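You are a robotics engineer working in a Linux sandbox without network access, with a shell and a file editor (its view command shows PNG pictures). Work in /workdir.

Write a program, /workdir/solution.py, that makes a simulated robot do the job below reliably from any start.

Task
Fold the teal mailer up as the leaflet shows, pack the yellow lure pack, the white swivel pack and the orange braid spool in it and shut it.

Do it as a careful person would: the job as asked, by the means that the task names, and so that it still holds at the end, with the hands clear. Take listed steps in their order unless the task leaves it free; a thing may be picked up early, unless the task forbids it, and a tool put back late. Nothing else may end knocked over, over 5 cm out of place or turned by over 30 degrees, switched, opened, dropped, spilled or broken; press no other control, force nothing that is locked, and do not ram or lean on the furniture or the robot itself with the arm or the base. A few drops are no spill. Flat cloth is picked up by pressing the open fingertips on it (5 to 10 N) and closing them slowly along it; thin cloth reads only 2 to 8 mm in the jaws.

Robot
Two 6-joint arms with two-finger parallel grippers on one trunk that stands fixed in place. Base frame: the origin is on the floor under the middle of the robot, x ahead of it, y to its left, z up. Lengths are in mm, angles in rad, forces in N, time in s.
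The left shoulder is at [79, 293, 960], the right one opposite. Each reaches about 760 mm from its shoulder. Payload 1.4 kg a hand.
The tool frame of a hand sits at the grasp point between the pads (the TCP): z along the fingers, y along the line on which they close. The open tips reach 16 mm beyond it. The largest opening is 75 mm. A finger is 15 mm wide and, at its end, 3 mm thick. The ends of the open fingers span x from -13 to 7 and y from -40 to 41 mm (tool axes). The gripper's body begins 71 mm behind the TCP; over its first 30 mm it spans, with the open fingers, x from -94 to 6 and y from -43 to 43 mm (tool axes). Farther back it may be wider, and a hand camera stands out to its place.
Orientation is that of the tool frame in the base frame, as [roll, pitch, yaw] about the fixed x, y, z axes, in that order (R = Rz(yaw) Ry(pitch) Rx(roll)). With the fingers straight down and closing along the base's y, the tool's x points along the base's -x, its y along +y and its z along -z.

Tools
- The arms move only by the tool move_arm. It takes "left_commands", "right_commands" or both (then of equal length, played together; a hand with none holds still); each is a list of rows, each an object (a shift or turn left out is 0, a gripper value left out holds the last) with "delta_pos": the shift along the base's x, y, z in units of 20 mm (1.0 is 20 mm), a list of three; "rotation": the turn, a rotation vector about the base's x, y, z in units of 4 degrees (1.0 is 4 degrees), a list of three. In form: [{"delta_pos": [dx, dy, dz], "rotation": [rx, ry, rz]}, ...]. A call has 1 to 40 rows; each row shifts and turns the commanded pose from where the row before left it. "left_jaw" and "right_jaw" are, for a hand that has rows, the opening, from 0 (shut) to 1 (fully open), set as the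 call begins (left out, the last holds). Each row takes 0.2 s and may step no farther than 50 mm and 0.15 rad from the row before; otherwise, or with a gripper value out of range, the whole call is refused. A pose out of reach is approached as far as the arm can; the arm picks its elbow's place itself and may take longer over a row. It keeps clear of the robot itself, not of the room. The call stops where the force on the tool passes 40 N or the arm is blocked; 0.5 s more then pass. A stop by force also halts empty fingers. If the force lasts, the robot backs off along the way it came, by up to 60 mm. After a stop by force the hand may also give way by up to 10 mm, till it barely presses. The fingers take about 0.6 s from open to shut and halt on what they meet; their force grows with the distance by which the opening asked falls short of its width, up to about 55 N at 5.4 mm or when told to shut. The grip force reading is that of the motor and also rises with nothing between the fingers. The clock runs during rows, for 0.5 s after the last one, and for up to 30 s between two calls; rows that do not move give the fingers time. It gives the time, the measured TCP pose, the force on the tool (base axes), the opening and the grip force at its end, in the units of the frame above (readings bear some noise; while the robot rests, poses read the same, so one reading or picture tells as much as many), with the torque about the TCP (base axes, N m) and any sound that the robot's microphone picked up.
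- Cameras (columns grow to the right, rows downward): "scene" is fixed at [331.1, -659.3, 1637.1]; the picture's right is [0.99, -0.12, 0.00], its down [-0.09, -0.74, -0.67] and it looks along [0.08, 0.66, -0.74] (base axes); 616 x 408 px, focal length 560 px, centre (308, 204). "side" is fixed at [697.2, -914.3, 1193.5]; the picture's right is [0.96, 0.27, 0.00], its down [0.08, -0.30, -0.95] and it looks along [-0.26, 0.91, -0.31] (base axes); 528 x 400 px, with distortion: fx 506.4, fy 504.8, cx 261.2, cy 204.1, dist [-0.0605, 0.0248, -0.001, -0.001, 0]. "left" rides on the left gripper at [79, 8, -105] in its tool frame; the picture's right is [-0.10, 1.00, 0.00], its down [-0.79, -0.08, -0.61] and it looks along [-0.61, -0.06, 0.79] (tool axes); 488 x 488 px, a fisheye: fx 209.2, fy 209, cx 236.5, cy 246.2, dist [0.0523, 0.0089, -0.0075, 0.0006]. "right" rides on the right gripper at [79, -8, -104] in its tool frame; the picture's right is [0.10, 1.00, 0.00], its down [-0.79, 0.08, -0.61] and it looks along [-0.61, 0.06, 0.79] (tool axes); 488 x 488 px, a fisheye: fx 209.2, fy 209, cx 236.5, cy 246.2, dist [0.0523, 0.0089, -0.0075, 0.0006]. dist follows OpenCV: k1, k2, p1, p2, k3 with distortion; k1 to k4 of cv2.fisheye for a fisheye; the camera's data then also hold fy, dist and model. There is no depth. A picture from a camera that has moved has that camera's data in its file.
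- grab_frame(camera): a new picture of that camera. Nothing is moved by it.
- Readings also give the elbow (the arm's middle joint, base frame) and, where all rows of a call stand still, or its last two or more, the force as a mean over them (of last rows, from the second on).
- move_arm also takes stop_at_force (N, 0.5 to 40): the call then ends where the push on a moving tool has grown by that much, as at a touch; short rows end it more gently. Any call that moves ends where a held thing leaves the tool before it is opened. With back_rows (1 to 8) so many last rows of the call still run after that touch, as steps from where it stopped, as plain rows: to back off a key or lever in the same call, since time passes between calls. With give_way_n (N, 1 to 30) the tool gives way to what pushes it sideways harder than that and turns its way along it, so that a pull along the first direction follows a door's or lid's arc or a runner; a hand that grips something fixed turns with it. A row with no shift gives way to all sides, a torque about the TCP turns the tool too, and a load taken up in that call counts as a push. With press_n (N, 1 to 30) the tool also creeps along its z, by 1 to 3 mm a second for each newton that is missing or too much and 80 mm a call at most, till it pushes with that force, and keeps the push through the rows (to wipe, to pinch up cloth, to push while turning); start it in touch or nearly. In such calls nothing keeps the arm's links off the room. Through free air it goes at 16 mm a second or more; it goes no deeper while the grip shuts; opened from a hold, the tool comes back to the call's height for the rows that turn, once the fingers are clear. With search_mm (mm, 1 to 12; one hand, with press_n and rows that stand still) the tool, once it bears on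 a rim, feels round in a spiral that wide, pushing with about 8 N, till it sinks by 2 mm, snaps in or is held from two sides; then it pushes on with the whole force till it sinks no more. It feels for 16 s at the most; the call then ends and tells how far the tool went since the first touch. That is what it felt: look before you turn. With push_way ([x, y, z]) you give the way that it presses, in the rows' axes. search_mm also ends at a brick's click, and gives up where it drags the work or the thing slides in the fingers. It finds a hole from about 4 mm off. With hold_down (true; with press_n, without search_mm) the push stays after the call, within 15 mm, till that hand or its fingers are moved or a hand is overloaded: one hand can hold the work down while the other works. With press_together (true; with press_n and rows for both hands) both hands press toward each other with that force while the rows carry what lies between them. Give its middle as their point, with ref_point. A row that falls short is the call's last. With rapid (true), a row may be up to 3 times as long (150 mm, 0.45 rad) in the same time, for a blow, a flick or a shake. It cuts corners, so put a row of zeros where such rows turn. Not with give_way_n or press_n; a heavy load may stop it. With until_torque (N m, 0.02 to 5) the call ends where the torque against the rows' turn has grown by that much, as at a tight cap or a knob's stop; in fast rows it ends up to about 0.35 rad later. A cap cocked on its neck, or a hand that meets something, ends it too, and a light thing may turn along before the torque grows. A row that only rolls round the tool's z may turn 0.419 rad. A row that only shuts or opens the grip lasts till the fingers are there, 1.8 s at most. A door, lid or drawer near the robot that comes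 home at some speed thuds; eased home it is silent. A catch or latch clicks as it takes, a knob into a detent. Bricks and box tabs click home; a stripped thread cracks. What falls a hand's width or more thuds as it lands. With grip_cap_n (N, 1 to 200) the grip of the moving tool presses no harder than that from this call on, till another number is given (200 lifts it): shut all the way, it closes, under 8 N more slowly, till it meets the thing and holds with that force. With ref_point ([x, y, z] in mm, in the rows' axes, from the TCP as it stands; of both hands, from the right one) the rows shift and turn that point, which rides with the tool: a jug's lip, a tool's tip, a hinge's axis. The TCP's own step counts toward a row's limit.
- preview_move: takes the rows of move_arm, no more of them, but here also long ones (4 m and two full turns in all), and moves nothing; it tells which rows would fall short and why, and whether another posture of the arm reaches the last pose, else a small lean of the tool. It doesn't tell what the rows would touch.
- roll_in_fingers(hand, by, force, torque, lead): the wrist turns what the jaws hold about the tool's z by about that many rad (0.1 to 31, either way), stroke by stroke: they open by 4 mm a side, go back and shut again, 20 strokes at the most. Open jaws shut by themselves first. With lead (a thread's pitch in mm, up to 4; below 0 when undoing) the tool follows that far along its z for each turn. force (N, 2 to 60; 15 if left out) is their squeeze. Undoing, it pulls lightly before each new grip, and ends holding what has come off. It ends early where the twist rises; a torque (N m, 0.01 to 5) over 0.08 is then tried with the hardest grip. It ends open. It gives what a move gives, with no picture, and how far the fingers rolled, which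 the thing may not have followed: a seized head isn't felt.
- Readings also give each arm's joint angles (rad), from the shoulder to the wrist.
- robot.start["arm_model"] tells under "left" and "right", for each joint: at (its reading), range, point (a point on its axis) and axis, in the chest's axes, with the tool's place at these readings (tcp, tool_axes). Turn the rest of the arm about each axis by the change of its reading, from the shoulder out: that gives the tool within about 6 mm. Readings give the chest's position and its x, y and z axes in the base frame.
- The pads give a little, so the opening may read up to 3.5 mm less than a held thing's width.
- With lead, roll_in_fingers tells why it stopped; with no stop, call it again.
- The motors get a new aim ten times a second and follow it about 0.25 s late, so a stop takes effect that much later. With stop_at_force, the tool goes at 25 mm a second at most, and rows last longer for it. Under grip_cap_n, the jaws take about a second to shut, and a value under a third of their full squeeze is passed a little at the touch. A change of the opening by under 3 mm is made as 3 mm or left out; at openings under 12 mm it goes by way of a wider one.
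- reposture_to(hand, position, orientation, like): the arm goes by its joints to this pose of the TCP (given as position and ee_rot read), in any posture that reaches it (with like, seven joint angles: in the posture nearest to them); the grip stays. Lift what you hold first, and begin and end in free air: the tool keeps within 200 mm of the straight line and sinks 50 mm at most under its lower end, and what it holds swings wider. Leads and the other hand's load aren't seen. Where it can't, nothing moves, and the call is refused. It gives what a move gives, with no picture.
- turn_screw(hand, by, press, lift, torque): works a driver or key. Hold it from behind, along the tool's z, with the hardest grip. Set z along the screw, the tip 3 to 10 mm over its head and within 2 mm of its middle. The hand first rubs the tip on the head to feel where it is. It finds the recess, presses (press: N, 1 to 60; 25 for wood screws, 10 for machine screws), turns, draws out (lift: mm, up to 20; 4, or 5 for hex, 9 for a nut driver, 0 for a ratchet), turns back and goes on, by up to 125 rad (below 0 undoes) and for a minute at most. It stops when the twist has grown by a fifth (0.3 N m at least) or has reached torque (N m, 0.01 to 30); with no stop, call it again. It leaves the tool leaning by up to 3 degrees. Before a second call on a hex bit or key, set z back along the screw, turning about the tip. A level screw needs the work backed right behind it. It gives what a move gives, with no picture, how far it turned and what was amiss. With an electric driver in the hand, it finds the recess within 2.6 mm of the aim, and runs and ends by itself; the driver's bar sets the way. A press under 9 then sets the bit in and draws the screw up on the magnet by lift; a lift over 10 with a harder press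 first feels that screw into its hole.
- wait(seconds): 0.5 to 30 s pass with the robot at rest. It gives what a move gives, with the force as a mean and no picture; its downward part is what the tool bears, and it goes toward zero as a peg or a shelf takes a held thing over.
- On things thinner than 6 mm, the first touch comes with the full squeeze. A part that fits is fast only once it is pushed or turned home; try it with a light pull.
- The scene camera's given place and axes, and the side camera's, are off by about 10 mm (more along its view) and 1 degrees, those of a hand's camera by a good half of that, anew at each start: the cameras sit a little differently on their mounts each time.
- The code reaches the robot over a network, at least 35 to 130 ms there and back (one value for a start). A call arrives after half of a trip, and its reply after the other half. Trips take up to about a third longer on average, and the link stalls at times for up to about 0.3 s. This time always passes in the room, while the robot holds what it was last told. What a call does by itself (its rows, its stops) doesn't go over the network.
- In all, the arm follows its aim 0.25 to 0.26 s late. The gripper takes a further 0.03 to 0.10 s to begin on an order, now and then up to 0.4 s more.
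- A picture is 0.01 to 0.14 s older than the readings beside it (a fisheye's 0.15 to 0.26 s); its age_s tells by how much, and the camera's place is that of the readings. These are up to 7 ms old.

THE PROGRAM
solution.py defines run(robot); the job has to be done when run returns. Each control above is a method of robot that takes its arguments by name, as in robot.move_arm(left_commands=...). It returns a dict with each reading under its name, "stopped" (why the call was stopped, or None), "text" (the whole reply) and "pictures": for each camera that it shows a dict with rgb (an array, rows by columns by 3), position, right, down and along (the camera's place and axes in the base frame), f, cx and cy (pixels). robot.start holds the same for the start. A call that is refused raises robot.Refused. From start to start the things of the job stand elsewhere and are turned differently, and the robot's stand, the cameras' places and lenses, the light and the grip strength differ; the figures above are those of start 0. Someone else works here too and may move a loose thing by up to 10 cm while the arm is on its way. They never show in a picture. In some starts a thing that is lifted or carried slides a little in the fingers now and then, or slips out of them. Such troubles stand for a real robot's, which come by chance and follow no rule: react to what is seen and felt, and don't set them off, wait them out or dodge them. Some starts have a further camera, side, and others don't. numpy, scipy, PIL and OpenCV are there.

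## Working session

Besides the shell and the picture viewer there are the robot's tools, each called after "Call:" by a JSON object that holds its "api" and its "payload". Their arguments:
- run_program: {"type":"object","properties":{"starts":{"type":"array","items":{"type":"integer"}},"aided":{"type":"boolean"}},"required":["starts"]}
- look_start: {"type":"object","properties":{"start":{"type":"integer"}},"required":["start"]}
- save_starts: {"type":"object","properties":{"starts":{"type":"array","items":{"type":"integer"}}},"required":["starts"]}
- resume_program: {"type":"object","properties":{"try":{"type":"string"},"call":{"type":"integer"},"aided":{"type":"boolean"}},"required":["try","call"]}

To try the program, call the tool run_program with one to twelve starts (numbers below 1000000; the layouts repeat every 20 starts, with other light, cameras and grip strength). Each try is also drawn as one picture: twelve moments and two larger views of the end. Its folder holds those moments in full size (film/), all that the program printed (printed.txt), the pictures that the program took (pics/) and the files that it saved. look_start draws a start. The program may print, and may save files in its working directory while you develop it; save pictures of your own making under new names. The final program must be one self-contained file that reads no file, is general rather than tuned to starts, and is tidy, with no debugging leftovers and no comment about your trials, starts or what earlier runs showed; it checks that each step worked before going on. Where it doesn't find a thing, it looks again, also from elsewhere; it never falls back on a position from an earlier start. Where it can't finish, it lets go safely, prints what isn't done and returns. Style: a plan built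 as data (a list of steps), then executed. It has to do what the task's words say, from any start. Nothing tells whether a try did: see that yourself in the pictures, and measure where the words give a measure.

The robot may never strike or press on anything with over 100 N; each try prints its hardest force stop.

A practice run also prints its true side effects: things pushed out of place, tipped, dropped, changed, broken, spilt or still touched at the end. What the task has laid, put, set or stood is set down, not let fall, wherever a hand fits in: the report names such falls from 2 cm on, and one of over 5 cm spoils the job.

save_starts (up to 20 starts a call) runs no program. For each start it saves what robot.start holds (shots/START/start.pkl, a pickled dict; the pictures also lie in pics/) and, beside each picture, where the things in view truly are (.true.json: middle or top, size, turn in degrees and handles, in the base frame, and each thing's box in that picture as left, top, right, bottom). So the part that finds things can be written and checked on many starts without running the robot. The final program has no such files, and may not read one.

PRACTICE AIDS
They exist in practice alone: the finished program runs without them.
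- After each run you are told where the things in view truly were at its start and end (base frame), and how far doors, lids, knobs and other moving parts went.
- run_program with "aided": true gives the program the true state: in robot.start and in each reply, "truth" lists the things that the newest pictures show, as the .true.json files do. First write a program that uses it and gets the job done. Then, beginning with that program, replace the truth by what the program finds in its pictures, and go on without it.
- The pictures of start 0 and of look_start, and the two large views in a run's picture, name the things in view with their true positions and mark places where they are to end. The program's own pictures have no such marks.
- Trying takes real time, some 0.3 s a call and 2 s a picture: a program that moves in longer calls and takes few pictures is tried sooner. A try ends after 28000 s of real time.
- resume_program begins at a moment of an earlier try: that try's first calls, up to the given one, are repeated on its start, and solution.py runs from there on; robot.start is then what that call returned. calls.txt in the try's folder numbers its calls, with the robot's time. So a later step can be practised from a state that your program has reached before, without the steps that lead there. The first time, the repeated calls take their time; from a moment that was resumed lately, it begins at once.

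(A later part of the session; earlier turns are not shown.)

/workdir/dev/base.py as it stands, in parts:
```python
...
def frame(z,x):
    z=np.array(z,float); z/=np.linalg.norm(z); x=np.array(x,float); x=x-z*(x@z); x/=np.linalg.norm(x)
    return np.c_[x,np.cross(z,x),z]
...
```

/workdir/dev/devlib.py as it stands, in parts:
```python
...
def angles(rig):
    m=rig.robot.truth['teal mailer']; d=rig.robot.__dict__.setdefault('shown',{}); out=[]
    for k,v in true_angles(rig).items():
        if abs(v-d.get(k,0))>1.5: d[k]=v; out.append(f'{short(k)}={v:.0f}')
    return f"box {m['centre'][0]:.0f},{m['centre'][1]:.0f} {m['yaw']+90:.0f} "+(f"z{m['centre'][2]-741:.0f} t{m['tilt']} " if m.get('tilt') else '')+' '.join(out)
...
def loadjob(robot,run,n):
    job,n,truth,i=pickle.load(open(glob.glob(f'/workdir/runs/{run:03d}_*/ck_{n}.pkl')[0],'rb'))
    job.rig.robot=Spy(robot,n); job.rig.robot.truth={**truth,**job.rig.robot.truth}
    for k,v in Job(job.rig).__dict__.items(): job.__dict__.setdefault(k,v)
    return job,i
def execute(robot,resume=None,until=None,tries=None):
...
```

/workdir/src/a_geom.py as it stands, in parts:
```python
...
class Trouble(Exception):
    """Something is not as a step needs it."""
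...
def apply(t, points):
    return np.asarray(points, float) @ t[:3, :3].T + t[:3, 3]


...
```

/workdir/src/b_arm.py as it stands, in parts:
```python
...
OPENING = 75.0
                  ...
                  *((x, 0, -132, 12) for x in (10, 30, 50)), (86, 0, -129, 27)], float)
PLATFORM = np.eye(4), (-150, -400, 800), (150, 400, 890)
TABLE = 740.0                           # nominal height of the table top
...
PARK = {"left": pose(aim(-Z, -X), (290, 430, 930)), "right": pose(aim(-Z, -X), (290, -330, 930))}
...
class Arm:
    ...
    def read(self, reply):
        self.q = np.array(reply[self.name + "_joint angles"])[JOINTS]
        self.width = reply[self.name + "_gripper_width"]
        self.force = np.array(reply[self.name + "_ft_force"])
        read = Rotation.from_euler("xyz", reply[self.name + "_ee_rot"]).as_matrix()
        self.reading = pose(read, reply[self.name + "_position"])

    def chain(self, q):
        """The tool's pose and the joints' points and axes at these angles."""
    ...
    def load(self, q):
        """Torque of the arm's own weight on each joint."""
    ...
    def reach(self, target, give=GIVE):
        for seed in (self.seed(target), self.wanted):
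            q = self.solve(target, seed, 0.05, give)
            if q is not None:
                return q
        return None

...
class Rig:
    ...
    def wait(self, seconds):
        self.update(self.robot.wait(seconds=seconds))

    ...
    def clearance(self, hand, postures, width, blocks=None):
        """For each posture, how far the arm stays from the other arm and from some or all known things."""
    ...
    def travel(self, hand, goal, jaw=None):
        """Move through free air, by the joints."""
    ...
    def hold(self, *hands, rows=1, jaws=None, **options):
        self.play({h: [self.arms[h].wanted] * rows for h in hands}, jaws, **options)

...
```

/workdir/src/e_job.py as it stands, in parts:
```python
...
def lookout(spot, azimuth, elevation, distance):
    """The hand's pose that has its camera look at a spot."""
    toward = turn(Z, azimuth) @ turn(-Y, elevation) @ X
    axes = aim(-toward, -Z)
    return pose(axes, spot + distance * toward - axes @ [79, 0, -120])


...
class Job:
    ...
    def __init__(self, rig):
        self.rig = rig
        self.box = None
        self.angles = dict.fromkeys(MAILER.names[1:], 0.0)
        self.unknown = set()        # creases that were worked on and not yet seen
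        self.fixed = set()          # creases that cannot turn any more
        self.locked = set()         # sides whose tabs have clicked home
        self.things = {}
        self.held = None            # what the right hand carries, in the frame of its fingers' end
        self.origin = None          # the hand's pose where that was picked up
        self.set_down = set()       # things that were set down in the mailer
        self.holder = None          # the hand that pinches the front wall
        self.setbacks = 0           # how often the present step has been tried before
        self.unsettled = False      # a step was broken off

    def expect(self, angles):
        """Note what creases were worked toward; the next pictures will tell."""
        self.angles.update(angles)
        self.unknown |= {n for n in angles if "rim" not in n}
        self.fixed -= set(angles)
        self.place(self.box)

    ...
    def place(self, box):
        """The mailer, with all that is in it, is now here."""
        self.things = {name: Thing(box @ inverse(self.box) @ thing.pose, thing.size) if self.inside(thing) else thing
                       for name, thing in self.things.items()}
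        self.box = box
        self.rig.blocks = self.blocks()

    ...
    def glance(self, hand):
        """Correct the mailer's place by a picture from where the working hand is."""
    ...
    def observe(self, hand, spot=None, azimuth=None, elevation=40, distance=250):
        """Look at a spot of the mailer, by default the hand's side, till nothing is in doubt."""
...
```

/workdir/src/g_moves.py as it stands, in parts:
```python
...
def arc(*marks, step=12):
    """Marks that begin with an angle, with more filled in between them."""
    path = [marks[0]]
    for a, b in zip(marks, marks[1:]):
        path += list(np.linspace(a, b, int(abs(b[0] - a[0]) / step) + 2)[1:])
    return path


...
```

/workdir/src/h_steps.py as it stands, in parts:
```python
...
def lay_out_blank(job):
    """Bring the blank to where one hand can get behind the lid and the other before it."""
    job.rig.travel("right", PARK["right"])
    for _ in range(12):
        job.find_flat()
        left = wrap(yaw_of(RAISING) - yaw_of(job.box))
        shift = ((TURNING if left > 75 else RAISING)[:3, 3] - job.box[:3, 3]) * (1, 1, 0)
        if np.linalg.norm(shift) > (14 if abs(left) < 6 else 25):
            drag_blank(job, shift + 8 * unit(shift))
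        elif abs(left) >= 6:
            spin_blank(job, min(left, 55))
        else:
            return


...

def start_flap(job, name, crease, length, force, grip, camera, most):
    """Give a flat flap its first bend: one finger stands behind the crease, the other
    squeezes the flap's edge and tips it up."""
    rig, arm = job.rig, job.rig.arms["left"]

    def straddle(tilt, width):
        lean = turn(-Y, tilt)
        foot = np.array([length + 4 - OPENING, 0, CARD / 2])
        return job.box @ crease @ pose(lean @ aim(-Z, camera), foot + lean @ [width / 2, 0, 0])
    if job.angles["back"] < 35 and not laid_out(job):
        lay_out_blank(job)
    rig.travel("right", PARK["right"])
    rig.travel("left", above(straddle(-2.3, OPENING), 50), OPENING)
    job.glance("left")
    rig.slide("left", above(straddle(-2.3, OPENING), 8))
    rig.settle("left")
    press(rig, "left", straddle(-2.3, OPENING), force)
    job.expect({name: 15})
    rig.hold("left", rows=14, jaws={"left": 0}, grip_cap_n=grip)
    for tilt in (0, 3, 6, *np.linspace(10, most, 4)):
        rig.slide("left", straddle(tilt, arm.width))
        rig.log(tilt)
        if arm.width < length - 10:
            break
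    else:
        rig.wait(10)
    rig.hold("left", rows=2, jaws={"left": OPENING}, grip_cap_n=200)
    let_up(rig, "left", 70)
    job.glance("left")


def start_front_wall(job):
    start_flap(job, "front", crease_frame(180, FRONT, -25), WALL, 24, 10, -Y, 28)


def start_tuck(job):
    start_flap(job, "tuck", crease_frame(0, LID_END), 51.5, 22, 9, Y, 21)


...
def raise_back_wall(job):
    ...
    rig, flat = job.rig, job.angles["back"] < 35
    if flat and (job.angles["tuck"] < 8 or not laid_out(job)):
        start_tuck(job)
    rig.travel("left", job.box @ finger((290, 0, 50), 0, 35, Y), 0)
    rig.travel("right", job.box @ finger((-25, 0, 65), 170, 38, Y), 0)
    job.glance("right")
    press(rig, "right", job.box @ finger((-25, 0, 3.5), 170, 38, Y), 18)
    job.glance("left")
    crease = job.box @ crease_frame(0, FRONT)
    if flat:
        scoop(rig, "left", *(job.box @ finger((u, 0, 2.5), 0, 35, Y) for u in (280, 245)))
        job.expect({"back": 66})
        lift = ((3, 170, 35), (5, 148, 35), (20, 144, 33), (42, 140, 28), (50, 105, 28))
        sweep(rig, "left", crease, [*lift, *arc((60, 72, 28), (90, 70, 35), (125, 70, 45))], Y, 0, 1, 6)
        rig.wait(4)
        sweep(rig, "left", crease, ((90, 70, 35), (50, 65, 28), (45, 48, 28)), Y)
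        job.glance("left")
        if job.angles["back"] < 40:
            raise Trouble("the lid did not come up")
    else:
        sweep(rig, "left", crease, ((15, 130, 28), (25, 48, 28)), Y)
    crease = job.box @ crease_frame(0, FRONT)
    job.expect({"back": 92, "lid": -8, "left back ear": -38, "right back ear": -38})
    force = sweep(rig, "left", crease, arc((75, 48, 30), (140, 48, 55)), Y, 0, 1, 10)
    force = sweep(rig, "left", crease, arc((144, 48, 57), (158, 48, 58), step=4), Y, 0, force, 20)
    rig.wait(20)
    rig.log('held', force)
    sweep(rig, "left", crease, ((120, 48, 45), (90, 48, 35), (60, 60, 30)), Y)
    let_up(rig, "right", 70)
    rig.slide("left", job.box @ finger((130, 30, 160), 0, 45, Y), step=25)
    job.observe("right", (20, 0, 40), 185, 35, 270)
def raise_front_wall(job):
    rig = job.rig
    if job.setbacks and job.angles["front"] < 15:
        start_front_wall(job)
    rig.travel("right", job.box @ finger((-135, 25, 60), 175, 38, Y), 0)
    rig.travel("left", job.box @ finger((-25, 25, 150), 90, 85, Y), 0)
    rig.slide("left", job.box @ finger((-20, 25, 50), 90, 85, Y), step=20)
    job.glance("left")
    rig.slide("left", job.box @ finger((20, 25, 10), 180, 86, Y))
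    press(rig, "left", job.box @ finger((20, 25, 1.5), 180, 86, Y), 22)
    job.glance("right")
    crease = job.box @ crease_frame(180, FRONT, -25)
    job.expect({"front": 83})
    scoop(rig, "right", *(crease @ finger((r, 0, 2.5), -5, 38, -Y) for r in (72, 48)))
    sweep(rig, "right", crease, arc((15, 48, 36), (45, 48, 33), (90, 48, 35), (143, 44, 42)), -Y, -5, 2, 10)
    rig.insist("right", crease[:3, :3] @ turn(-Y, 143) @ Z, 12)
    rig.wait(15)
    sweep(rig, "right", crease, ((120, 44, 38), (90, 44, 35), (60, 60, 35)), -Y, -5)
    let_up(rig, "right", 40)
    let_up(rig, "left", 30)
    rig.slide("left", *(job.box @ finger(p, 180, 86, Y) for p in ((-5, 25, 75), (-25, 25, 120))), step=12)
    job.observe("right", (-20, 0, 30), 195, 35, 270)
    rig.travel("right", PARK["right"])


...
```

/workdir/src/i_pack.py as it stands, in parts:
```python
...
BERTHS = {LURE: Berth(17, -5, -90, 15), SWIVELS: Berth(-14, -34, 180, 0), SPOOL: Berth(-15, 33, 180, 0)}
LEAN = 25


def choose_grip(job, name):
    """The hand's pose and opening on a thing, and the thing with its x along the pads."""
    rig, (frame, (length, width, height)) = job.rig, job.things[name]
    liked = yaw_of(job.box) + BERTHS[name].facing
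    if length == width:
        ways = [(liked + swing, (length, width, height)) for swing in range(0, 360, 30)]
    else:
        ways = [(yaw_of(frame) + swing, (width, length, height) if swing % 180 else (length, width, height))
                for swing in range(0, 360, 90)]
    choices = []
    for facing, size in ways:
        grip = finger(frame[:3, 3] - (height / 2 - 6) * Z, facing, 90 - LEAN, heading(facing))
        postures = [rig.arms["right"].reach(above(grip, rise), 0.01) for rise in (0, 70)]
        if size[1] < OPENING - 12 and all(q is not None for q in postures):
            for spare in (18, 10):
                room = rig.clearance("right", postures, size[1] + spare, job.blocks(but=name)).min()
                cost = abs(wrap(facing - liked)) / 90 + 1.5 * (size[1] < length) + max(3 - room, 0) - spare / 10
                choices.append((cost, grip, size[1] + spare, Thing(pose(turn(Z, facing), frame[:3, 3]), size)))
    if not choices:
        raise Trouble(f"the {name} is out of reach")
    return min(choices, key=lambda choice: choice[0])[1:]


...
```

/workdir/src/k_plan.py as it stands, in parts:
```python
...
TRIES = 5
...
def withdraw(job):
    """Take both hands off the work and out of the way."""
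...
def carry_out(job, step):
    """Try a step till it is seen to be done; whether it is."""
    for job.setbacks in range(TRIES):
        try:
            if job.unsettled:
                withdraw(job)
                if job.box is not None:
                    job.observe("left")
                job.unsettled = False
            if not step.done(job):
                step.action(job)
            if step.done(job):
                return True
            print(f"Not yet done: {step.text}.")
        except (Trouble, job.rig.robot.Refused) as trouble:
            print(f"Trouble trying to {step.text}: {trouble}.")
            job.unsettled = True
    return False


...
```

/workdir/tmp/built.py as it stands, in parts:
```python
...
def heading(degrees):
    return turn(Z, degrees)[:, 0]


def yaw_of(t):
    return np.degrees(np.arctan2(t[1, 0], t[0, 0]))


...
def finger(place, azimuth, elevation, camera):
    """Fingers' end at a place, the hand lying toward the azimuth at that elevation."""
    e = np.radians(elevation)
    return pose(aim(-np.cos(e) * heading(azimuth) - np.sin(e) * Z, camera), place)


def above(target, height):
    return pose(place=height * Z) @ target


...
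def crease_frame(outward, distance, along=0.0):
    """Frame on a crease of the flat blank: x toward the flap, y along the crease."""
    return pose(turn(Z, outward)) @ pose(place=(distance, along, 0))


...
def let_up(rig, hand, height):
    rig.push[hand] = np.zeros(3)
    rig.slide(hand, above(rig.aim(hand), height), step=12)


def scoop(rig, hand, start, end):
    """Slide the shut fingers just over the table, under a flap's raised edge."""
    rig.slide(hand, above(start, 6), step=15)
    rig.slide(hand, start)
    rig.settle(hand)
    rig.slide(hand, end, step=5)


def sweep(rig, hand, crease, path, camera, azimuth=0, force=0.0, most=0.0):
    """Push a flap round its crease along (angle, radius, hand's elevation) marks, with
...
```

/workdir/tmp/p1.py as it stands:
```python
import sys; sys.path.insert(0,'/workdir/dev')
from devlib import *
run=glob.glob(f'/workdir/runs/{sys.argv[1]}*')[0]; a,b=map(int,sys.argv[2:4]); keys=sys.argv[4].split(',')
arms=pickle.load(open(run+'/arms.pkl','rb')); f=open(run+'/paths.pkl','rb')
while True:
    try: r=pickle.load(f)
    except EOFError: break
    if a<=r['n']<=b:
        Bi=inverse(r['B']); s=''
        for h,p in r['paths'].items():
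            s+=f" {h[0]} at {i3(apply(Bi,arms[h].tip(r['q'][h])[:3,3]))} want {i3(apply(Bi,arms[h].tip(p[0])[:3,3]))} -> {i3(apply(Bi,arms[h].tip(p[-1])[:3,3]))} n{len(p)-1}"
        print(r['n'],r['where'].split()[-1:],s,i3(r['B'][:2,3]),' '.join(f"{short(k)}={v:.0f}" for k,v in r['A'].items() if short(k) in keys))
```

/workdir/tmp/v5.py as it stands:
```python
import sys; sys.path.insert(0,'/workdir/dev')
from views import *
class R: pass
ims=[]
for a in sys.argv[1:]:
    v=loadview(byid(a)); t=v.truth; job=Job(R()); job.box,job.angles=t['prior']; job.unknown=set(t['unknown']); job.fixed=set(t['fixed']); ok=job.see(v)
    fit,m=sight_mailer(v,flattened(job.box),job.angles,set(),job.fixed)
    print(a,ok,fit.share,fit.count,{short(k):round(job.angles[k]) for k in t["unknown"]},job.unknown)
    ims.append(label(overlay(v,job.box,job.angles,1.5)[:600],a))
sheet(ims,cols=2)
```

```bash
cd /workdir; sed -n '/== bend the front/,$p' runs/069_start23/log.txt | cut -c1-170; python tmp/v5.py 69_23:254 69_23:289 69_23:307 69_18:286 ; ls runs/069_start23/*.view | tail -14
```

```text
== bend the front wall's edge up
. 214 see l start_flap:79   e 7,0,-1 0,0,1  box 376,151 103 
. 221 0 l -69,22,-1 m -1,-3,-1 w69 f -6,0,21 box 377,150 103 f=2
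. 222 3 l -69,23,1 m 0,-3,-1 w69 f -6,1,22 box 377,150 103 f=6
. 223 6 l -68,23,2 m 0,-2,-1 w69 f -6,0,22 box 377,150 103 f=9
. 224 10.0 l -68,23,4 m 0,-3,-1 w69 f -6,-1,21 box 377,150 103 f=13
. 225 16.0 l -67,23,7 m 0,-3,-2 w66 f -5,0,22 box 377,150 103 f=20
. 226 22.0 l -65,22,10 m 0,-2,-2 w66 f -7,0,22 box 376,150 103 f=27
. 227 28.0 l -65,22,13 m -2,-3,-2 w63 f -6,-1,22 box 376,150 103 f=34
. 232 see l start_flap:94   e 6,2,-1 0,0,1 f~14/15 box 375,156 103 f=15
== bend the tuck's edge up
. 235 see l start_flap:79   e 8,1,-1 0,0,0  box 375,156 103 
. 246 0 l 241,3,0 m 2,0,0 w70 f 4,-1,21 box 374,158 103 t=2
. 247 3 l 241,2,2 m 2,0,0 w70 f 4,-1,22 box 374,158 103 t=6
. 248 6 l 240,3,3 m 2,0,0 w70 f 4,-1,22 box 374,158 103 t=9
. 249 10.0 l 236,4,5 m -3,1,-1 w55 f 2,1,16 box 375,157 103 t=0
. 250 13.666666666666666 l 226,3,5 m -4,0,-2 w38 f 1,1,24 box 375,158 103 
. 254 see l start_flap:94  UNSURE e 7,1,0 0,0,1 t~13/0 box 375,157 103 
== raise the back wall
. 258 see r raise_back_wall:114   e 6,-2,-1 0,0,1 t~1/0 box 375,157 103 
. 263 see l raise_back_wall:116   e 7,0,-2 0,0,1  box 375,157 103 
. 292 see l raise_back_wall:125   e 13,6,-1 0,0,4 b~25/0 box 383,143 102 
. 301 see l  LOST  e 13,5,-1 0,0,4 b~25/-0 box 382,143 102 
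. 304 see l    e 7,0,-3 0,0,1 b~24/-0 box 382,143 102 
. 307 see l start_flap:79 LOST  e 7,0,-3 0,0,1 b~24/-0 box 382,143 102 
. 313 see l  LOST  e 7,0,-3 0,0,1 b~24/-0 box 382,143 102 
. 316 see l  LOST  e 7,0,-3 0,0,1 b~24/-0 box 382,143 102 
. 319 see l    e 7,0,-3 0,0,1 b~24/-0 box 382,143 102 
. 322 see l start_flap:79 LOST  e 7,0,-3 0,0,1 b~24/-0 box 382,143 102 
. 328 see l  LOST  e 7,0,-3 0,0,1 b~24/-0 box 382,143 102 
. 331 see l  LOST  e 7,0,-3 0,0,1 b~24/-0 box 382,143 102 
. 334 see l    e 6,0,-2 0,0,0 b~23/-0 box 382,143 102 
69_23:254 True 0.8911917098445595 172 {'t': 13} {'tuck'}
runs/069_start23/v0254.view
runs/069_start23/v0258.view
runs/069_start23/v0263.view
runs/069_start23/v0292.view
runs/069_start23/v0301.view
runs/069_start23/v0304.view
runs/069_start23/v0307.view
runs/069_start23/v0313.view
runs/069_start23/v0316.view
runs/069_start23/v0319.view
runs/069_start23/v0322.view
runs/069_start23/v0328.view
runs/069_start23/v0331.view
runs/069_start23/v0334.viewTraceback (most recent call last):
  File "/workdir/tmp/v5.py", line 6, in <module>
    v=loadview(byid(a)); t=v.truth; job=Job(R()); job.box,job.angles=t['prior']; job.unknown=set(t['unknown']); job.fixed=set(t['fixed']); ok=job.see(v)
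               ~~~~^^^
  File "/workdir/dev/views.py", line 4, in byid
    def byid(s): r,n=s.split(':'); r,_,st=r.partition('_'); return glob.glob(f'/workdir/runs/{int(r):03d}_start{st or chr(42)}/v{int(n):04d}.view')[0]
                                                                   ~~~~~~~~~~~~~~~~~~~~~~~~~~~~~~~~~~~~~~~~~~~~~~~~~~~~~~~~~~~~~~~~~~~~~~~~~~~~~~~~^^^
IndexError: list index out of range
```

```bash
cd /workdir; sed -n '/== pack the white/,$p' runs/069_start16/log.txt | cut -c1-170; sed -n '/== raise the front/,/== fold/p' runs/069_start14/log.txt | cut -c1-170
```

```text
== pack the white swivel pack
. 698 look_for whi pick_up:36 e -4,3,5 0 inbox -110,-279,25 true -108,-276,20 tilt 0 (56, 40, 18) box 413,97 2 
. 701 look_for whi pick_up:44 e -4,5,2 0 inbox -110,-278,21 true -108,-276,20 tilt 0 (56, 40, 18) box 413,97 2 
. 715 see l    e -3,4,1 0,0,0  box 413,97 2 
. 719 look_for whi pack:175 e -4,3,3 0 inbox -108,-277,22 true -108,-276,20 tilt 0 (56, 40, 18) box 413,97 2 
. 722 look_for whi pick_up:36 e -4,5,5 0 inbox -108,-276,24 true -108,-276,20 tilt 0 (56, 40, 18) box 413,97 2 
. 725 look_for whi pick_up:44 e -4,5,2 0 inbox -108,-276,21 true -108,-276,20 tilt 0 (56, 40, 18) box 413,97 2 
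. 741 see l    e -3,5,0 0,0,0  box 413,97 2 
. 745 look_for whi pack:175 e -3,4,5 0 inbox -108,-277,25 true -108,-276,20 tilt 0 (56, 40, 18) box 413,97 2 
. 748 look_for whi pick_up:36 e -3,4,4 0 inbox -108,-277,24 true -108,-276,20 tilt 0 (56, 40, 18) box 413,97 2 
. 751 look_for whi pick_up:44 e -4,5,2 0 inbox -108,-276,22 true -108,-276,20 tilt 0 (56, 40, 18) box 413,97 2 
. 764 see l    e -4,4,0 0,0,0  box 413,97 2 
== raise the front wall
. 299 see l raise_front_wall:149   e -6,2,-1 0,0,-1  box 374,167 104 
. 305 see r raise_front_wall:152   e -5,2,0 0,0,-1  box 374,167 104 b=91
. 346 see l    e -5,1,1 0,0,-1 f~81/82 box 374,168 104 f=82
== fold the left front ear in
```

```bash
cd /workdir; python tmp/v5.py 69_23:254 69_23:292 69_23:304 69_18:286; python tmp/p1.py 069_start16 700 712 l;  python tmp/p1.py 069_start14 335 346 f
```

```text
69_23:254 True 0.8911917098445595 172 {'t': 13} {'tuck'}
69_23:292 True 0.9036144578313253 75 {'b': 25} set()
69_23:304 True 0.6604477611940298 177 {} set()
69_18:286 False 0.4943820224719101 44 {'b': 66} {'back'}
701 ['pick_up:49']  r at -115,-276,87 want -112,-273,92 -> -112,-272,43 n7 413,97 l=-10
702 ['pick_up:50']  r at -117,-276,39 want -112,-272,43 -> -112,-272,43 n1 413,97 l=-10
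703 ['pick_up:50']  r at -114,-272,41 want -112,-272,43 -> -112,-272,43 n1 413,97 l=-10
704 ['pick_up:50']  r at -111,-272,42 want -112,-272,43 -> -112,-272,43 n1 413,97 l=-10
705 ['pick_up:50']  r at -110,-272,43 want -112,-272,43 -> -112,-272,43 n1 413,97 l=-10
706 ['pick_up:50']  r at -111,-271,43 want -112,-272,43 -> -112,-272,43 n1 413,97 l=-10
707 ['pick_up:51']  r at -112,-271,43 want -112,-272,43 -> -112,-272,18 n4 413,97 l=-10
708 []  l at -112,337,188 want -111,337,189 -> -111,337,189 n1 413,97 l=-10
709 []  l at -112,337,188 want -111,337,189 -> -111,337,189 n2 413,97 l=-10
710 []  r at -114,-274,35 want -114,-274,35 -> -114,-274,35 n1 413,97 l=-10
711 []  r at -114,-273,35 want -114,-274,35 -> -138,-422,189 n8 413,97 l=-10
712 []  l at -112,337,188 want -111,337,189 -> -34,99,189 n9 413,97 l=-10
335 ['let_up:47']  l at 15,28,-1 want 14,27,1 -> 14,27,31 n3 374,167 f=82
336 ['raise_front_wall:162']  l at 14,26,28 want 13,27,31 -> -31,27,120 n10 374,168 f=82
337 []  l at -33,28,116 want -31,27,120 -> -31,27,120 n1 374,168 f=82
338 []  l at -31,30,117 want -31,27,120 -> -31,27,120 n2 374,168 f=82
339 []  l at -31,30,118 want -31,27,120 -> 275,18,189 n16 374,168 f=82
340 []  r at -94,28,89 want -93,29,90 -> -93,29,90 n1 374,168 f=82
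341 []  r at -94,28,89 want -93,29,90 -> -93,29,90 n2 374,168 f=82
342 []  r at -95,30,88 want -93,29,90 -> -463,202,189 n14 374,168 f=82
343 []  l at 274,21,187 want 275,18,189 -> -36,96,189 n17 374,168 f=82
346 ['take_hold:176']  l at -35,97,185 want -36,96,189 -> -65,32,104 n5 374,168 f=82
```

View /workdir/tmp/a.png

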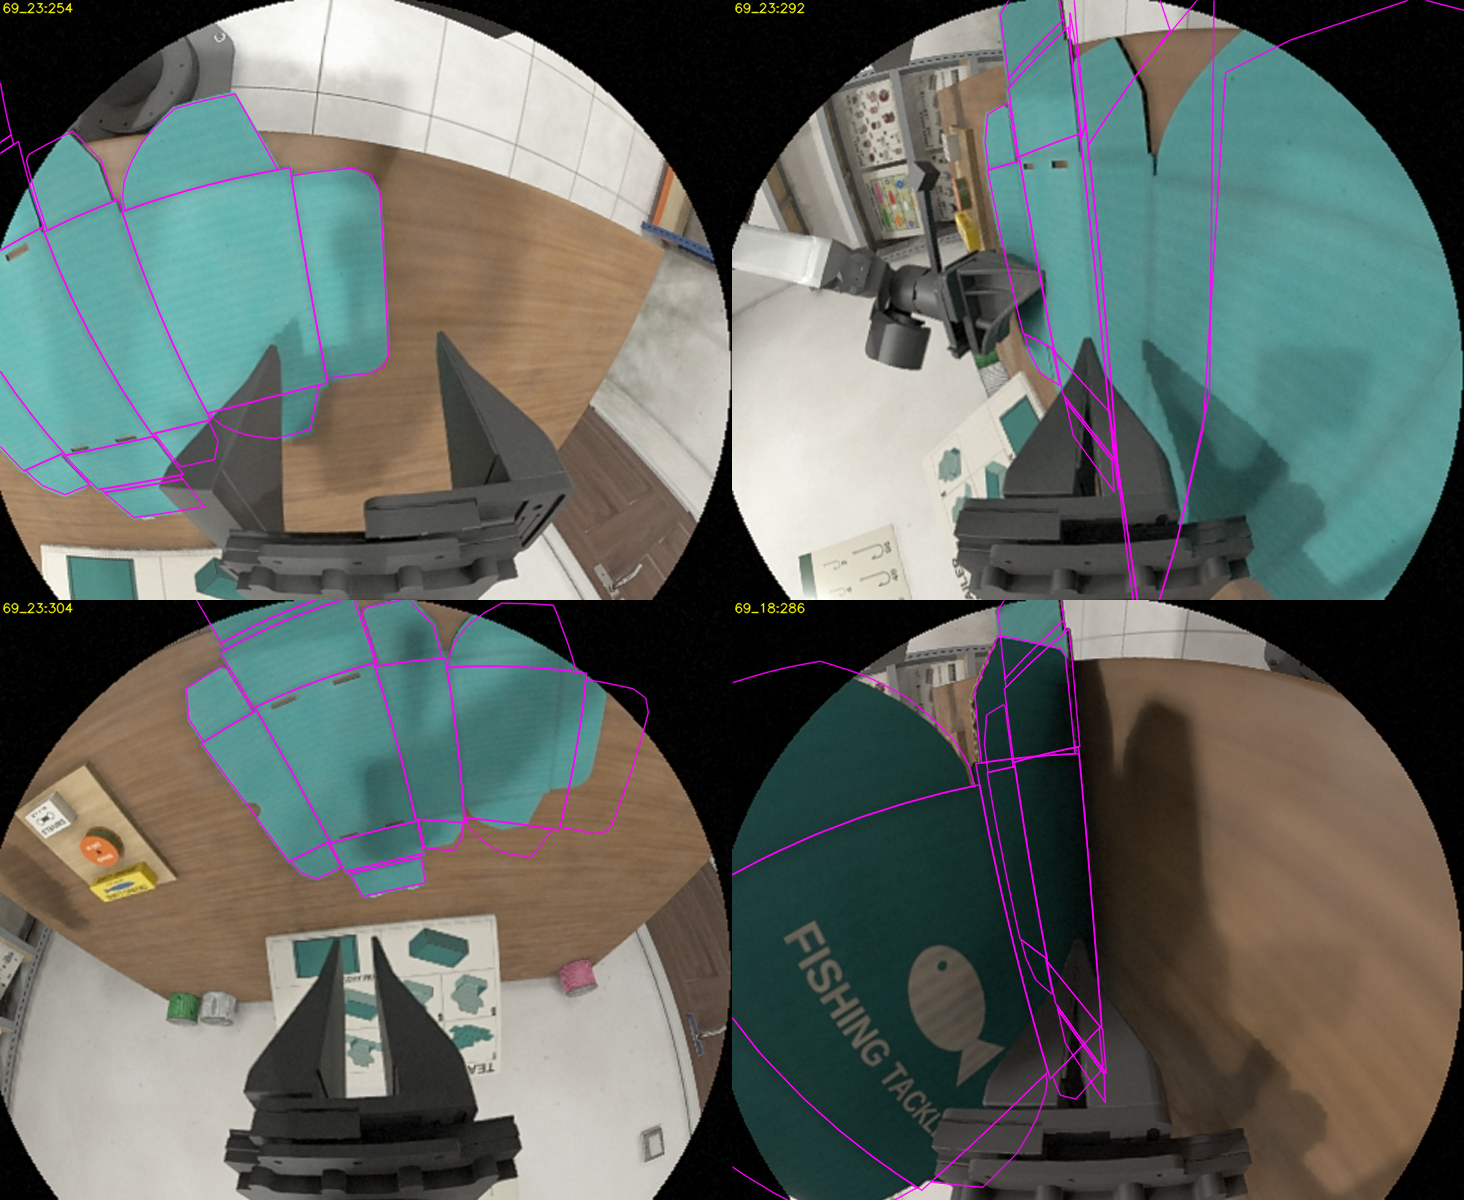

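```bash
cd /workdir; cat > tmp/r2.py <<'E'
import sys; sys.path.insert(0,'/workdir/dev')
from devlib import *
job,n,truth,i=pickle.load(open('/workdir/runs/069_start23/ck_232.pkl','rb'))
rig=job.rig; job.place(RAISING)
rig.arms['right'].q=rig.arms['right'].reach(PARK['right'])
for spot in ((240,0,0),(-85,0,0)):
  for el,d in ((25,220),(30,260),(35,220)):
    out=[]
    for az in range(-180,180,20):
        q=rig.arms['left'].reach(job.box@lookout(spot,az,el,d))
        out.append(f"{az}:"+('-' if q is None else f"{rig.clearance('left',[q],75)[0]:.0f}"))
    print(spot,el,d,' '.join(out))
E
python tmp/r2.py
cat > solution.py <<'E'
import sys; sys.path.insert(0,'/workdir/dev')
from devlib import *
def run(robot):
    job,_=loadjob(robot,69,694); rig=job.rig; arm=rig.arms['right']
    grip,opening,thing=choose_grip(job,SWIVELS); rig.travel('right',above(grip,70),opening)
    f=yaw_of(thing.pose); first=True
    for lean in (25,17):
      for dz in (0,25):
        out=[]
        for dx in range(-20,30,5):
            g=finger(grip[:3,3]+dx*X+dz*Z,f,90-lean,heading(f)); q=arm.reach(g,.01)
            if q is None: out.append('-'); continue
            s=gap(arm.commanded,arm.chain(q)[0])
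            r=robot.preview_move(right_commands=[{"delta_pos":(s[:3]/20).tolist(),"rotation":(s[3:]/np.radians(4)).tolist()}])
            if first: print(r['text'][:600]); first=False
            out.append(f"{dx}:{rig.clearance('right',[q],opening,[])[0]:.0f}:{len(r['text'])}")
        print(lean,dz,*out)
    print(r['text'][:300])
E
ls runs/069_*/ck_694.pkl
```

```text
(240, 0, 0) 25 220 -180:- -160:- -140:- -120:- -100:- -80:- -60:- -40:- -20:- 0:- 20:- 40:30 60:12 80:-27 100:- 120:-6 140:51 160:78
(240, 0, 0) 30 260 -180:- -160:- -140:- -120:- -100:- -80:- -60:- -40:- -20:- 0:- 20:- 40:39 60:24 80:-27 100:-27 120:-26 140:40 160:-
(240, 0, 0) 35 220 -180:- -160:- -140:- -120:- -100:- -80:- -60:- -40:- -20:- 0:- 20:73 40:50 60:18 80:-27 100:-27 120:6 140:60 160:98
(-85, 0, 0) 25 220 -180:- -160:- -140:- -120:- -100:- -80:- -60:- -40:65 -20:64 0:64 20:63 40:53 60:22 80:15 100:34 120:65 140:- 160:-
(-85, 0, 0) 30 260 -180:- -160:- -140:- -120:- -100:- -80:- -60:- -40:66 -20:102 0:101 20:90 40:32 60:-4 80:-11 100:10 120:50 140:- 160:-
(-85, 0, 0) 35 220 -180:- -160:- -140:- -120:- -100:- -80:- -60:- -40:78 -20:100 0:99 20:99 40:69 60:40 80:34 100:51 120:88 140:- 160:-
runs/069_start16/ck_694.pkl
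```

Call:
{"api": "resume_program", "payload": {"try": "069_start16", "call": 694, "aided": false}}

```text
start 16: the program ran to its end; ended at 1069 s after 41 calls; force stops 0; side effects: none; picture: runs/070_start16/film.png
truly, at the start (base frame, mm): teal mailer middle [415.0, 196.0, 741.0], turned -78.0 degrees; yellow lure pack middle [455.0, -191.0, 762.0], turned -97.0 degrees; teal mailer inside top [418.0, 197.0, 743.0], turned -78.0 degrees; white swivel pack middle [315.0, -183.0, 761.0], turned -97.0 degrees; orange braid spool middle [390.0, -162.0, 761.0], turned -97.0 degrees; teal mailer front wall middle [334.0, 179.0, 741.0], turned to 0.0 degrees (shut 90.0, open 0.0); teal mailer right front ear middle [359.0, 68.0, 741.0], turned to -0.0 degrees (shut 90.0, open 0.0); teal mailer right outer wall middle [440.0, 76.0, 741.0], turned to -0.0 degrees (shut 90.0, open 0.0); teal mailer right wall top middle [447.0, 45.0, 741.0], turned to 0.0 degrees (shut 90.0, open 0.0); teal mailer left front ear middle [311.0, 290.0, 741.0], turned to -0.0 degrees (shut 90.0, open 0.0); teal mailer right inner wall middle [454.0, 14.0, 741.0], turned to 0.0 degrees (shut 90.0, open 0.0); teal mailer back wall middle [496.0, 214.0, 741.0], turned to -0.0 degrees (shut 90.0, open 0.0); teal mailer right back ear middle [518.0, 102.0, 741.0], turned to 0.0 degrees (shut 90.0, open 0.0); teal mailer left outer wall middle [389.0, 316.0, 741.0], turned to -0.0 degrees (shut 90.0, open 0.0); teal mailer left wall top middle [382.0, 348.0, 741.0], turned to 0.0 degrees (shut 90.0, open 0.0); teal mailer left back ear middle [471.0, 324.0, 741.0], turned to 0.0 degrees (shut 90.0, open 0.0)
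truly, at the end (base frame, mm): teal mailer middle [413.0, 97.0, 741.0], turned -88.0 degrees; yellow lure pack middle [448.0, 91.0, 753.0], turned -88.0 degrees; teal mailer inside top [417.0, 97.0, 743.0], turned -88.0 degrees; white swivel pack middle [315.0, -183.0, 761.0], turned -97.0 degrees; orange braid spool middle [390.0, -162.0, 761.0], turned -97.0 degrees; teal mailer tuck flap middle [483.0, 99.0, 928.0], turned to 19.4 degrees (shut 90.0, open 0.0); teal mailer lid middle [478.0, 99.0, 851.0], turned to -9.9 degrees (shut 90.0, open 0.0); order board middle [388.0, -182.0, 746.0], turned -97.0 degrees; teal mailer right lid wing middle [480.0, -4.0, 852.0], turned to 0.1 degrees (shut 90.0, open 0.0); teal mailer left lid wing middle [475.0, 202.0, 852.0], turned to 0.1 degrees (shut 90.0, open 0.0); teal mailer right wall top middle [416.0, 7.0, 799.0], turned to 91.6 degrees (shut 90.0, open 0.0); teal mailer left wall top middle [411.0, 187.0, 800.0], turned to 86.2 degrees (shut 90.0, open 0.0); teal mailer back wall middle [468.0, 99.0, 771.0], turned to 89.4 degrees (shut 90.0, open 0.0); teal mailer front wall middle [359.0, 96.0, 770.0], turned to 89.9 degrees (shut 90.0, open 0.0); teal mailer right inner wall middle [416.0, 11.0, 771.0], turned to 87.7 degrees (shut 90.0, open 0.0); teal mailer right back ear middle [446.0, 8.0, 769.0], turned to 89.5 degrees (shut 90.0, open 0.0)
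truly, parts that move: teal mailer front wall turns from 90 (shut) to 0 (open) degrees: 0 at the start, 0 to 141 on the way, 89.9 at the end; teal mailer right front ear turns from 90 (shut) to 0 (open) degrees: -0 at the start, -12.8 to 133.5 on the way, 89.5 at the end; teal mailer right outer wall turns from 90 (shut) to 0 (open) degrees: -0 at the start, -0.4 to 90.4 on the way, 89.5 at the end; teal mailer right wall top turns from 90 (shut) to 0 (open) degrees: 0 at the start, 0 to 96.4 on the way, 91.6 at the end; teal mailer left front ear turns from 90 (shut) to 0 (open) degrees: -0 at the start, -12.8 to 142 on the way, 89.5 at the end; teal mailer right inner wall turns from 90 (shut) to 0 (open) degrees: 0 at the start, 0 to 110.5 on the way, 87.7 at the end; teal mailer back wall turns from 90 (shut) to 0 (open) degrees: -0 at the start, -0 to 158 on the way, 89.4 at the end; teal mailer right back ear turns from 90 (shut) to 0 (open) degrees: 0 at the start, -68.7 to 132.1 on the way, 89.5 at the end
right hand would fall short: row 1 (row 1: the arm would meet the robot's body; short by 21.0 mm and 0.0 rad; no clear posture reaches the last pose from here; it does with the tool turned by [-0.14, 0.209, -0.07] rad about the base axes)
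25 0 -20:-13:238 -15:-8:238 -10:-3:238 -5:2:240 0:7:21 5:12:21 10:17:21 15:22:21 20:27:21 25:32:21
25 25 -20:-13:21 -15:-8:21 -10:-3:21 -5:2:21 0:7:21 5:12:21 10:17:21 15:22:21 20:27:21 25:32:21
17 0 -20:-1:21 -15:4:21 -10:9:21 -5:14:21 0:19:21 5:24:21 10:29:21 15:34:21 20:39:21 25:44:21
17 25 -20:-1:21 -15:4:21 -10:9:21 -5:14:21 0:19:21 5:24:21 10:29:21 15:34:21 20:39:21 25:44:21
every row is in reach
```

```bash
cd /workdir; python - <<'E'
p='src/h_steps.py'; s=open(p).read()
s=s.replace('''def start_flap(job, name, crease, length, force, grip, camera, most):''','''def start_flap(job, name, crease, length, force, grip, camera, most, seen_from):''')
s=s.replace('''    job.expect({name: 15})
    rig.hold("left", rows=14''','''    job.expect({name: job.angles[name]})
    rig.hold("left", rows=14''')
s=s.replace('''    else:
        rig.wait(10)
    rig.hold("left", rows=2, jaws={"left": OPENING}, grip_cap_n=200)
    let_up(rig, "left", 70)
    job.glance("left")
''','''    else:
        rig.wait(10)
        job.expect({name: 14})
    rig.hold("left", rows=2, jaws={"left": OPENING}, grip_cap_n=200)
    let_up(rig, "left", 70)
    job.observe("left", apply(crease, (length / 2, 0, 0)), seen_from, 32, 220)
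''')
s=s.replace("WALL, 24, 10, -Y, 28)","WALL, 24, 10, -Y, 28, 115)").replace("51.5, 22, 9, Y, 21)","51.5, 22, 9, Y, 21, 150)")
a=s.index('    crease = job.box @ crease_frame(0, FRONT)\n    if flat:'); b=s.index('    job.expect({"back": 92')
s=s[:a]+'''    if flat:
        crease = job.box @ crease_frame(0, FRONT)
        scoop(rig, "left", *(job.box @ finger((u, 0, 2.5), 0, 35, Y) for u in (280, 245)))
        job.expect({"back": 66})
        lift = ((3, 170, 35), (5, 148, 35), (20, 144, 33), (42, 140, 28), (50, 105, 28))
        sweep(rig, "left", crease, [*lift, *arc((60, 72, 28), (90, 70, 35), (125, 70, 45))], Y, 0, 1, 6)
        rig.wait(4)
        sweep(rig, "left", crease, ((90, 70, 35), (50, 65, 28), (12, 170, 28)), Y)
        job.glance("left")
        if job.angles["back"] < 40:
            raise Trouble("the lid did not come up")
    crease = job.box @ crease_frame(0, FRONT)
    sweep(rig, "left", crease, ((15, 130, 28), (25, 48, 28)), Y)
'''+s[b:]
s=s.replace('''    job.observe("right", (-20, 0, 30), 195, 35, 270)
    rig.travel("right", PARK["right"])
''','''    rig.travel("right", PARK["right"])
    job.observe("left")
''')
open(p,'w').write(s)

p='src/e_job.py'; s=open(p).read()
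s=s.replace('''        self.fixed = set()          # creases that cannot''','''        self.worked = set()         # creases that the present step has worked on
        self.fixed = set()          # creases that cannot''')
s=s.replace('''        self.unknown |= {n for n in angles if "rim" not in n}
''','''        self.unknown |= {n for n in angles if "rim" not in n}
        self.worked |= self.unknown
''')
open(p,'w').write(s)

p='src/k_plan.py'; s=open(p).read()
s=s.replace('''    for job.setbacks in range(TRIES):
        try:
            if job.unsettled:
                withdraw(job)
                if job.box is not None:
''','''    job.worked = set()
    for job.setbacks in range(TRIES):
        try:
            if job.unsettled:
                withdraw(job)
                if job.box is not None:
                    job.unknown |= job.worked - job.fixed
''')
open(p,'w').write(s)

p='src/b_arm.py'; s=open(p).read()
s=s.replace("(-150, -400, 800), (150, 400, 890)","(-150, -400, 800), (160, 400, 890)")
open(p,'w').write(s)

p='src/i_pack.py'; s=open(p).read()
s=s.replace("LEAN = 25\n","LEANS = 25, 17\n")
s=s.replace('''    for facing, size in ways:
        grip = finger(frame[:3, 3] - (height / 2 - 6) * Z, facing, 90 - LEAN, heading(facing))''','''    for (facing, size), lean in product(ways, LEANS):
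        grip = finger(frame[:3, 3] - (height / 2 - 6) * Z, facing, 90 - lean, heading(facing))''')
s=s.replace("max(3 - room, 0) - spare / 10","max(3 - room, 0) - spare / 10 - lean / 16")
open(p,'w').write(s)
E
sed -n 1,25p src/a_geom.py; cat src/head.txt; cat dev/build.py
```

```text
import re
from collections import namedtuple
from functools import partial

import cv2
import numpy as np
from scipy.ndimage import map_coordinates
from scipy.optimize import least_squares
from scipy.sparse.csgraph import dijkstra
from scipy.spatial.distance import cdist
from scipy.spatial.transform import Rotation
from scipy.stats import qmc

HANDS = ("left", "right")
SIGN = {"left": 1, "right": -1}
OTHER = {"left": "right", "right": "left"}
X, Y, Z = np.eye(3)


class Trouble(Exception):
    """Something is not as a step needs it."""


# ---------------------------------------------------------------- geometry

"""Fold the teal mailer as its leaflet shows, pack the three things in it and shut it.

The flat blank first serves as a target from which the true geometry of arms and hand cameras
is learnt. The plan is then a list of steps. Each step begins with a picture, in which a hinged
model of the mailer is fitted, and is repeated until pictures, grip or sound show it done.
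"""
"""Join the source parts into one file, without the practice logging."""
import re, sys
PARTS = 'a_geom b_arm c_shape c_blank d_calib e_a_things e_job g_moves h_steps i_pack j_shut k_plan'.split()
text = open('/workdir/src/head.txt').read()
for i, p in enumerate(PARTS):
    s = open(f'/workdir/src/{p}.py').read()
    s = re.sub(r'^from [a-k]_\w+ import \*\n', '', s, flags=re.M)
    s = re.sub(r'^ *(job\.)?rig\.log\(.*\n', '', s, flags=re.M)
    s = re.sub(r'^.*# dev\n', '', s, flags=re.M)
    text += ('\n\n' if i else '') + s.strip('\n') + '\n'
compile(text, 'solution.py', 'exec')
open(sys.argv[1] if len(sys.argv) > 1 else '/workdir/solution.py', 'w').write(text)
print(len(text.splitlines()), 'lines; longest', max(map(len, text.splitlines())))
```

```bash
cd /workdir; sed -i 's/^from functools import partial/from functools import partial\nfrom itertools import product/' src/a_geom.py; cat > solution.py <<'E'
import sys; sys.path.insert(0,'/workdir/dev')
from devlib import *
def run(robot): execute(robot,resume=(69,232),until='raise the front',tries=4)
E
ls runs/069_*/ck_232.pkl
```

```text
runs/069_start23/ck_232.pkl
```

Call:
{"api": "resume_program", "payload": {"try": "069_start23", "call": 232, "aided": true}}

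```text
start 23: the program ran to its end; ended at 585 s after 144 calls; force stops 0; side effects: none; picture: runs/071_start23/film.png
truly, at the start (base frame, mm): teal mailer middle [395.0, 191.0, 741.0], turned -107.0 degrees; yellow lure pack middle [460.0, -189.0, 762.0], turned -89.0 degrees; teal mailer inside top [399.0, 189.0, 743.0], turned -107.0 degrees; white swivel pack middle [320.0, -201.0, 761.0], turned -89.0 degrees; orange braid spool middle [391.0, -170.0, 761.0], turned -89.0 degrees; order board middle [392.0, -190.0, 746.0], turned -89.0 degrees; teal mailer right front ear middle [284.0, 106.0, 741.0], turned to -0.0 degrees (shut 90.0, open 0.0); teal mailer right inner wall middle [341.0, 12.0, 741.0], turned to 0.0 degrees (shut 90.0, open 0.0); teal mailer right outer wall middle [360.0, 73.0, 741.0], turned to -0.0 degrees (shut 90.0, open 0.0); teal mailer right wall top middle [350.0, 42.0, 741.0], turned to 0.0 degrees (shut 90.0, open 0.0); teal mailer front wall middle [316.0, 215.0, 741.0], turned to 0.0 degrees (shut 90.0, open 0.0); teal mailer right back ear middle [440.0, 58.0, 741.0], turned to 0.0 degrees (shut 90.0, open 0.0); teal mailer right lid wing middle [523.0, 44.0, 741.0], turned to 0.0 degrees (shut 90.0, open 0.0); teal mailer back wall middle [475.0, 166.0, 741.0], turned to -0.0 degrees (shut 90.0, open 0.0); teal mailer left front ear middle [351.0, 323.0, 741.0], turned to -0.0 degrees (shut 90.0, open 0.0); teal mailer left outer wall middle [431.0, 308.0, 741.0], turned to -0.0 degrees (shut 90.0, open 0.0)
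truly, at the end (base frame, mm): teal mailer middle [375.0, 155.0, 741.0], turned 13.0 degrees; yellow lure pack middle [460.0, -189.0, 762.0], turned -89.0 degrees; teal mailer inside top [374.0, 159.0, 743.0], turned 13.0 degrees; white swivel pack middle [320.0, -201.0, 761.0], turned -89.0 degrees; orange braid spool middle [391.0, -170.0, 761.0], turned -89.0 degrees; teal mailer left lid wing middle [260.0, 194.0, 852.0], turned to 0.3 degrees (shut 90.0, open 0.0); teal mailer tuck flap middle [360.0, 223.0, 928.0], turned to 15.2 degrees (shut 90.0, open 0.0); teal mailer lid middle [361.0, 216.0, 851.0], turned to -10.4 degrees (shut 90.0, open 0.0); teal mailer left front ear middle [277.0, 74.0, 769.0], turned to -0.7 degrees (shut 90.0, open 0.0); teal mailer front wall middle [388.0, 99.0, 770.0], turned to 82.8 degrees (shut 90.0, open 0.0); teal mailer left back ear middle [254.0, 199.0, 769.0], turned to -40.7 degrees (shut 90.0, open 0.0); teal mailer left outer wall middle [255.0, 128.0, 742.0], turned to 0.0 degrees (shut 90.0, open 0.0); teal mailer left wall top middle [224.0, 121.0, 742.0], turned to -0.0 degrees (shut 90.0, open 0.0); teal mailer back wall middle [363.0, 208.0, 771.0], turned to 90.3 degrees (shut 90.0, open 0.0); teal mailer left inner wall middle [193.0, 114.0, 742.0], turned to -0.0 degrees (shut 90.0, open 0.0); teal mailer right lid wing middle [462.0, 239.0, 852.0], turned to 0.2 degrees (shut 90.0, open 0.0)
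truly, parts that move: teal mailer right front ear turns from 90 (shut) to 0 (open) degrees: -0 at the start, -9.1 to -0 on the way, -0.7 at the end; teal mailer right inner wall turns from 90 (shut) to 0 (open) degrees: 0 at the start, 0 to 0 on the way, 0 at the end; teal mailer right outer wall turns from 90 (shut) to 0 (open) degrees: -0 at the start, -0 to 0.2 on the way, 0.1 at the end; teal mailer right wall top turns from 90 (shut) to 0 (open) degrees: 0 at the start, -0.1 to 0 on the way, -0.1 at the end; teal mailer front wall turns from 90 (shut) to 0 (open) degrees: 0 at the start, 0 to 139.2 on the way, 82.8 at the end; teal mailer right back ear turns from 90 (shut) to 0 (open) degrees: 0 at the start, -71.9 to 0.2 on the way, -40.7 at the end; teal mailer right lid wing turns from 90 (shut) to 0 (open) degrees: 0 at the start, 0 to 0.2 on the way, 0.2 at the end; teal mailer back wall turns from 90 (shut) to 0 (open) degrees: -0 at the start, -0.1 to 159 on the way, 90.3 at the end
3:258  t13 | 4:327  b95 l-10 lbe-41 rbe-41 | 5:376  f83 b90 | 126 s
```

```bash
cd /workdir; cut -c1-150 runs/071_start23/log.txt
```

```text
== bend the tuck's edge up
. 235 see l start_flap:79   e 8,1,0 0,0,0  box 375,156 103 f=15
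. 246 0 l 240,3,0 m 2,0,-1 w70 f 3,-2,21 box 374,158 103 t=2
. 247 3 l 240,2,2 m 2,-1,0 w70 f 4,-1,21 box 374,158 103 t=5
. 248 6 l 240,2,4 m 2,-1,0 w70 f 3,-3,20 box 374,158 103 t=9
. 249 10.0 l 238,3,6 m 1,0,0 w70 f 4,1,19 box 374,158 103 t=15
. 250 13.666666666666666 l 238,3,8 m 1,1,-1 w67 f 4,0,24 box 374,158 103 t=20
. 251 17.333333333333332 l 237,2,11 m 2,0,0 w67 f 5,0,22 box 374,158 103 t=25
. 252 21.0 l 237,2,12 m 2,0,-1 w64 f 5,0,22 box 374,157 103 t=30
. 258 see l start_flap:95   e 9,2,-1 0,0,0 t~12/13 box 374,156 103 t=13
== raise the back wall
. 262 see r raise_back_wall:115   e 6,-3,0 0,0,1  box 374,156 103 
. 267 see l raise_back_wall:117   e 6,0,-1 0,0,1  box 374,157 103 
. 296 see l raise_back_wall:126   e 4,-2,1 0,0,0 b~68/68 box 375,155 103 b=68 t=20
. 319 held 18.83088431942952 l 19,-1,17 m 3,2,-6 w0 f 6,0,16 box 375,154 103 b=159 l=-24 t=14 lbe=-72 rbe=-72
. 327 see r raise_back_wall:139   e 7,1,0 0,0,1 b~93/95 l~-8/-10 lbe~-43/-41 rbe~-43/-41 box 375,154 103 b=95 l=-10 lbe=-41 rbe=-41
== raise the front wall
. 332 see l raise_front_wall:149   e 7,0,-1 0,0,1  box 375,154 103 
. 338 see r raise_front_wall:152   e 8,1,0 0,0,1  box 375,154 103 b=90
. 376 see l raise_front_wall:164   e 6,0,0 0,0,0 f~81/83 box 375,155 103 f=83
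```

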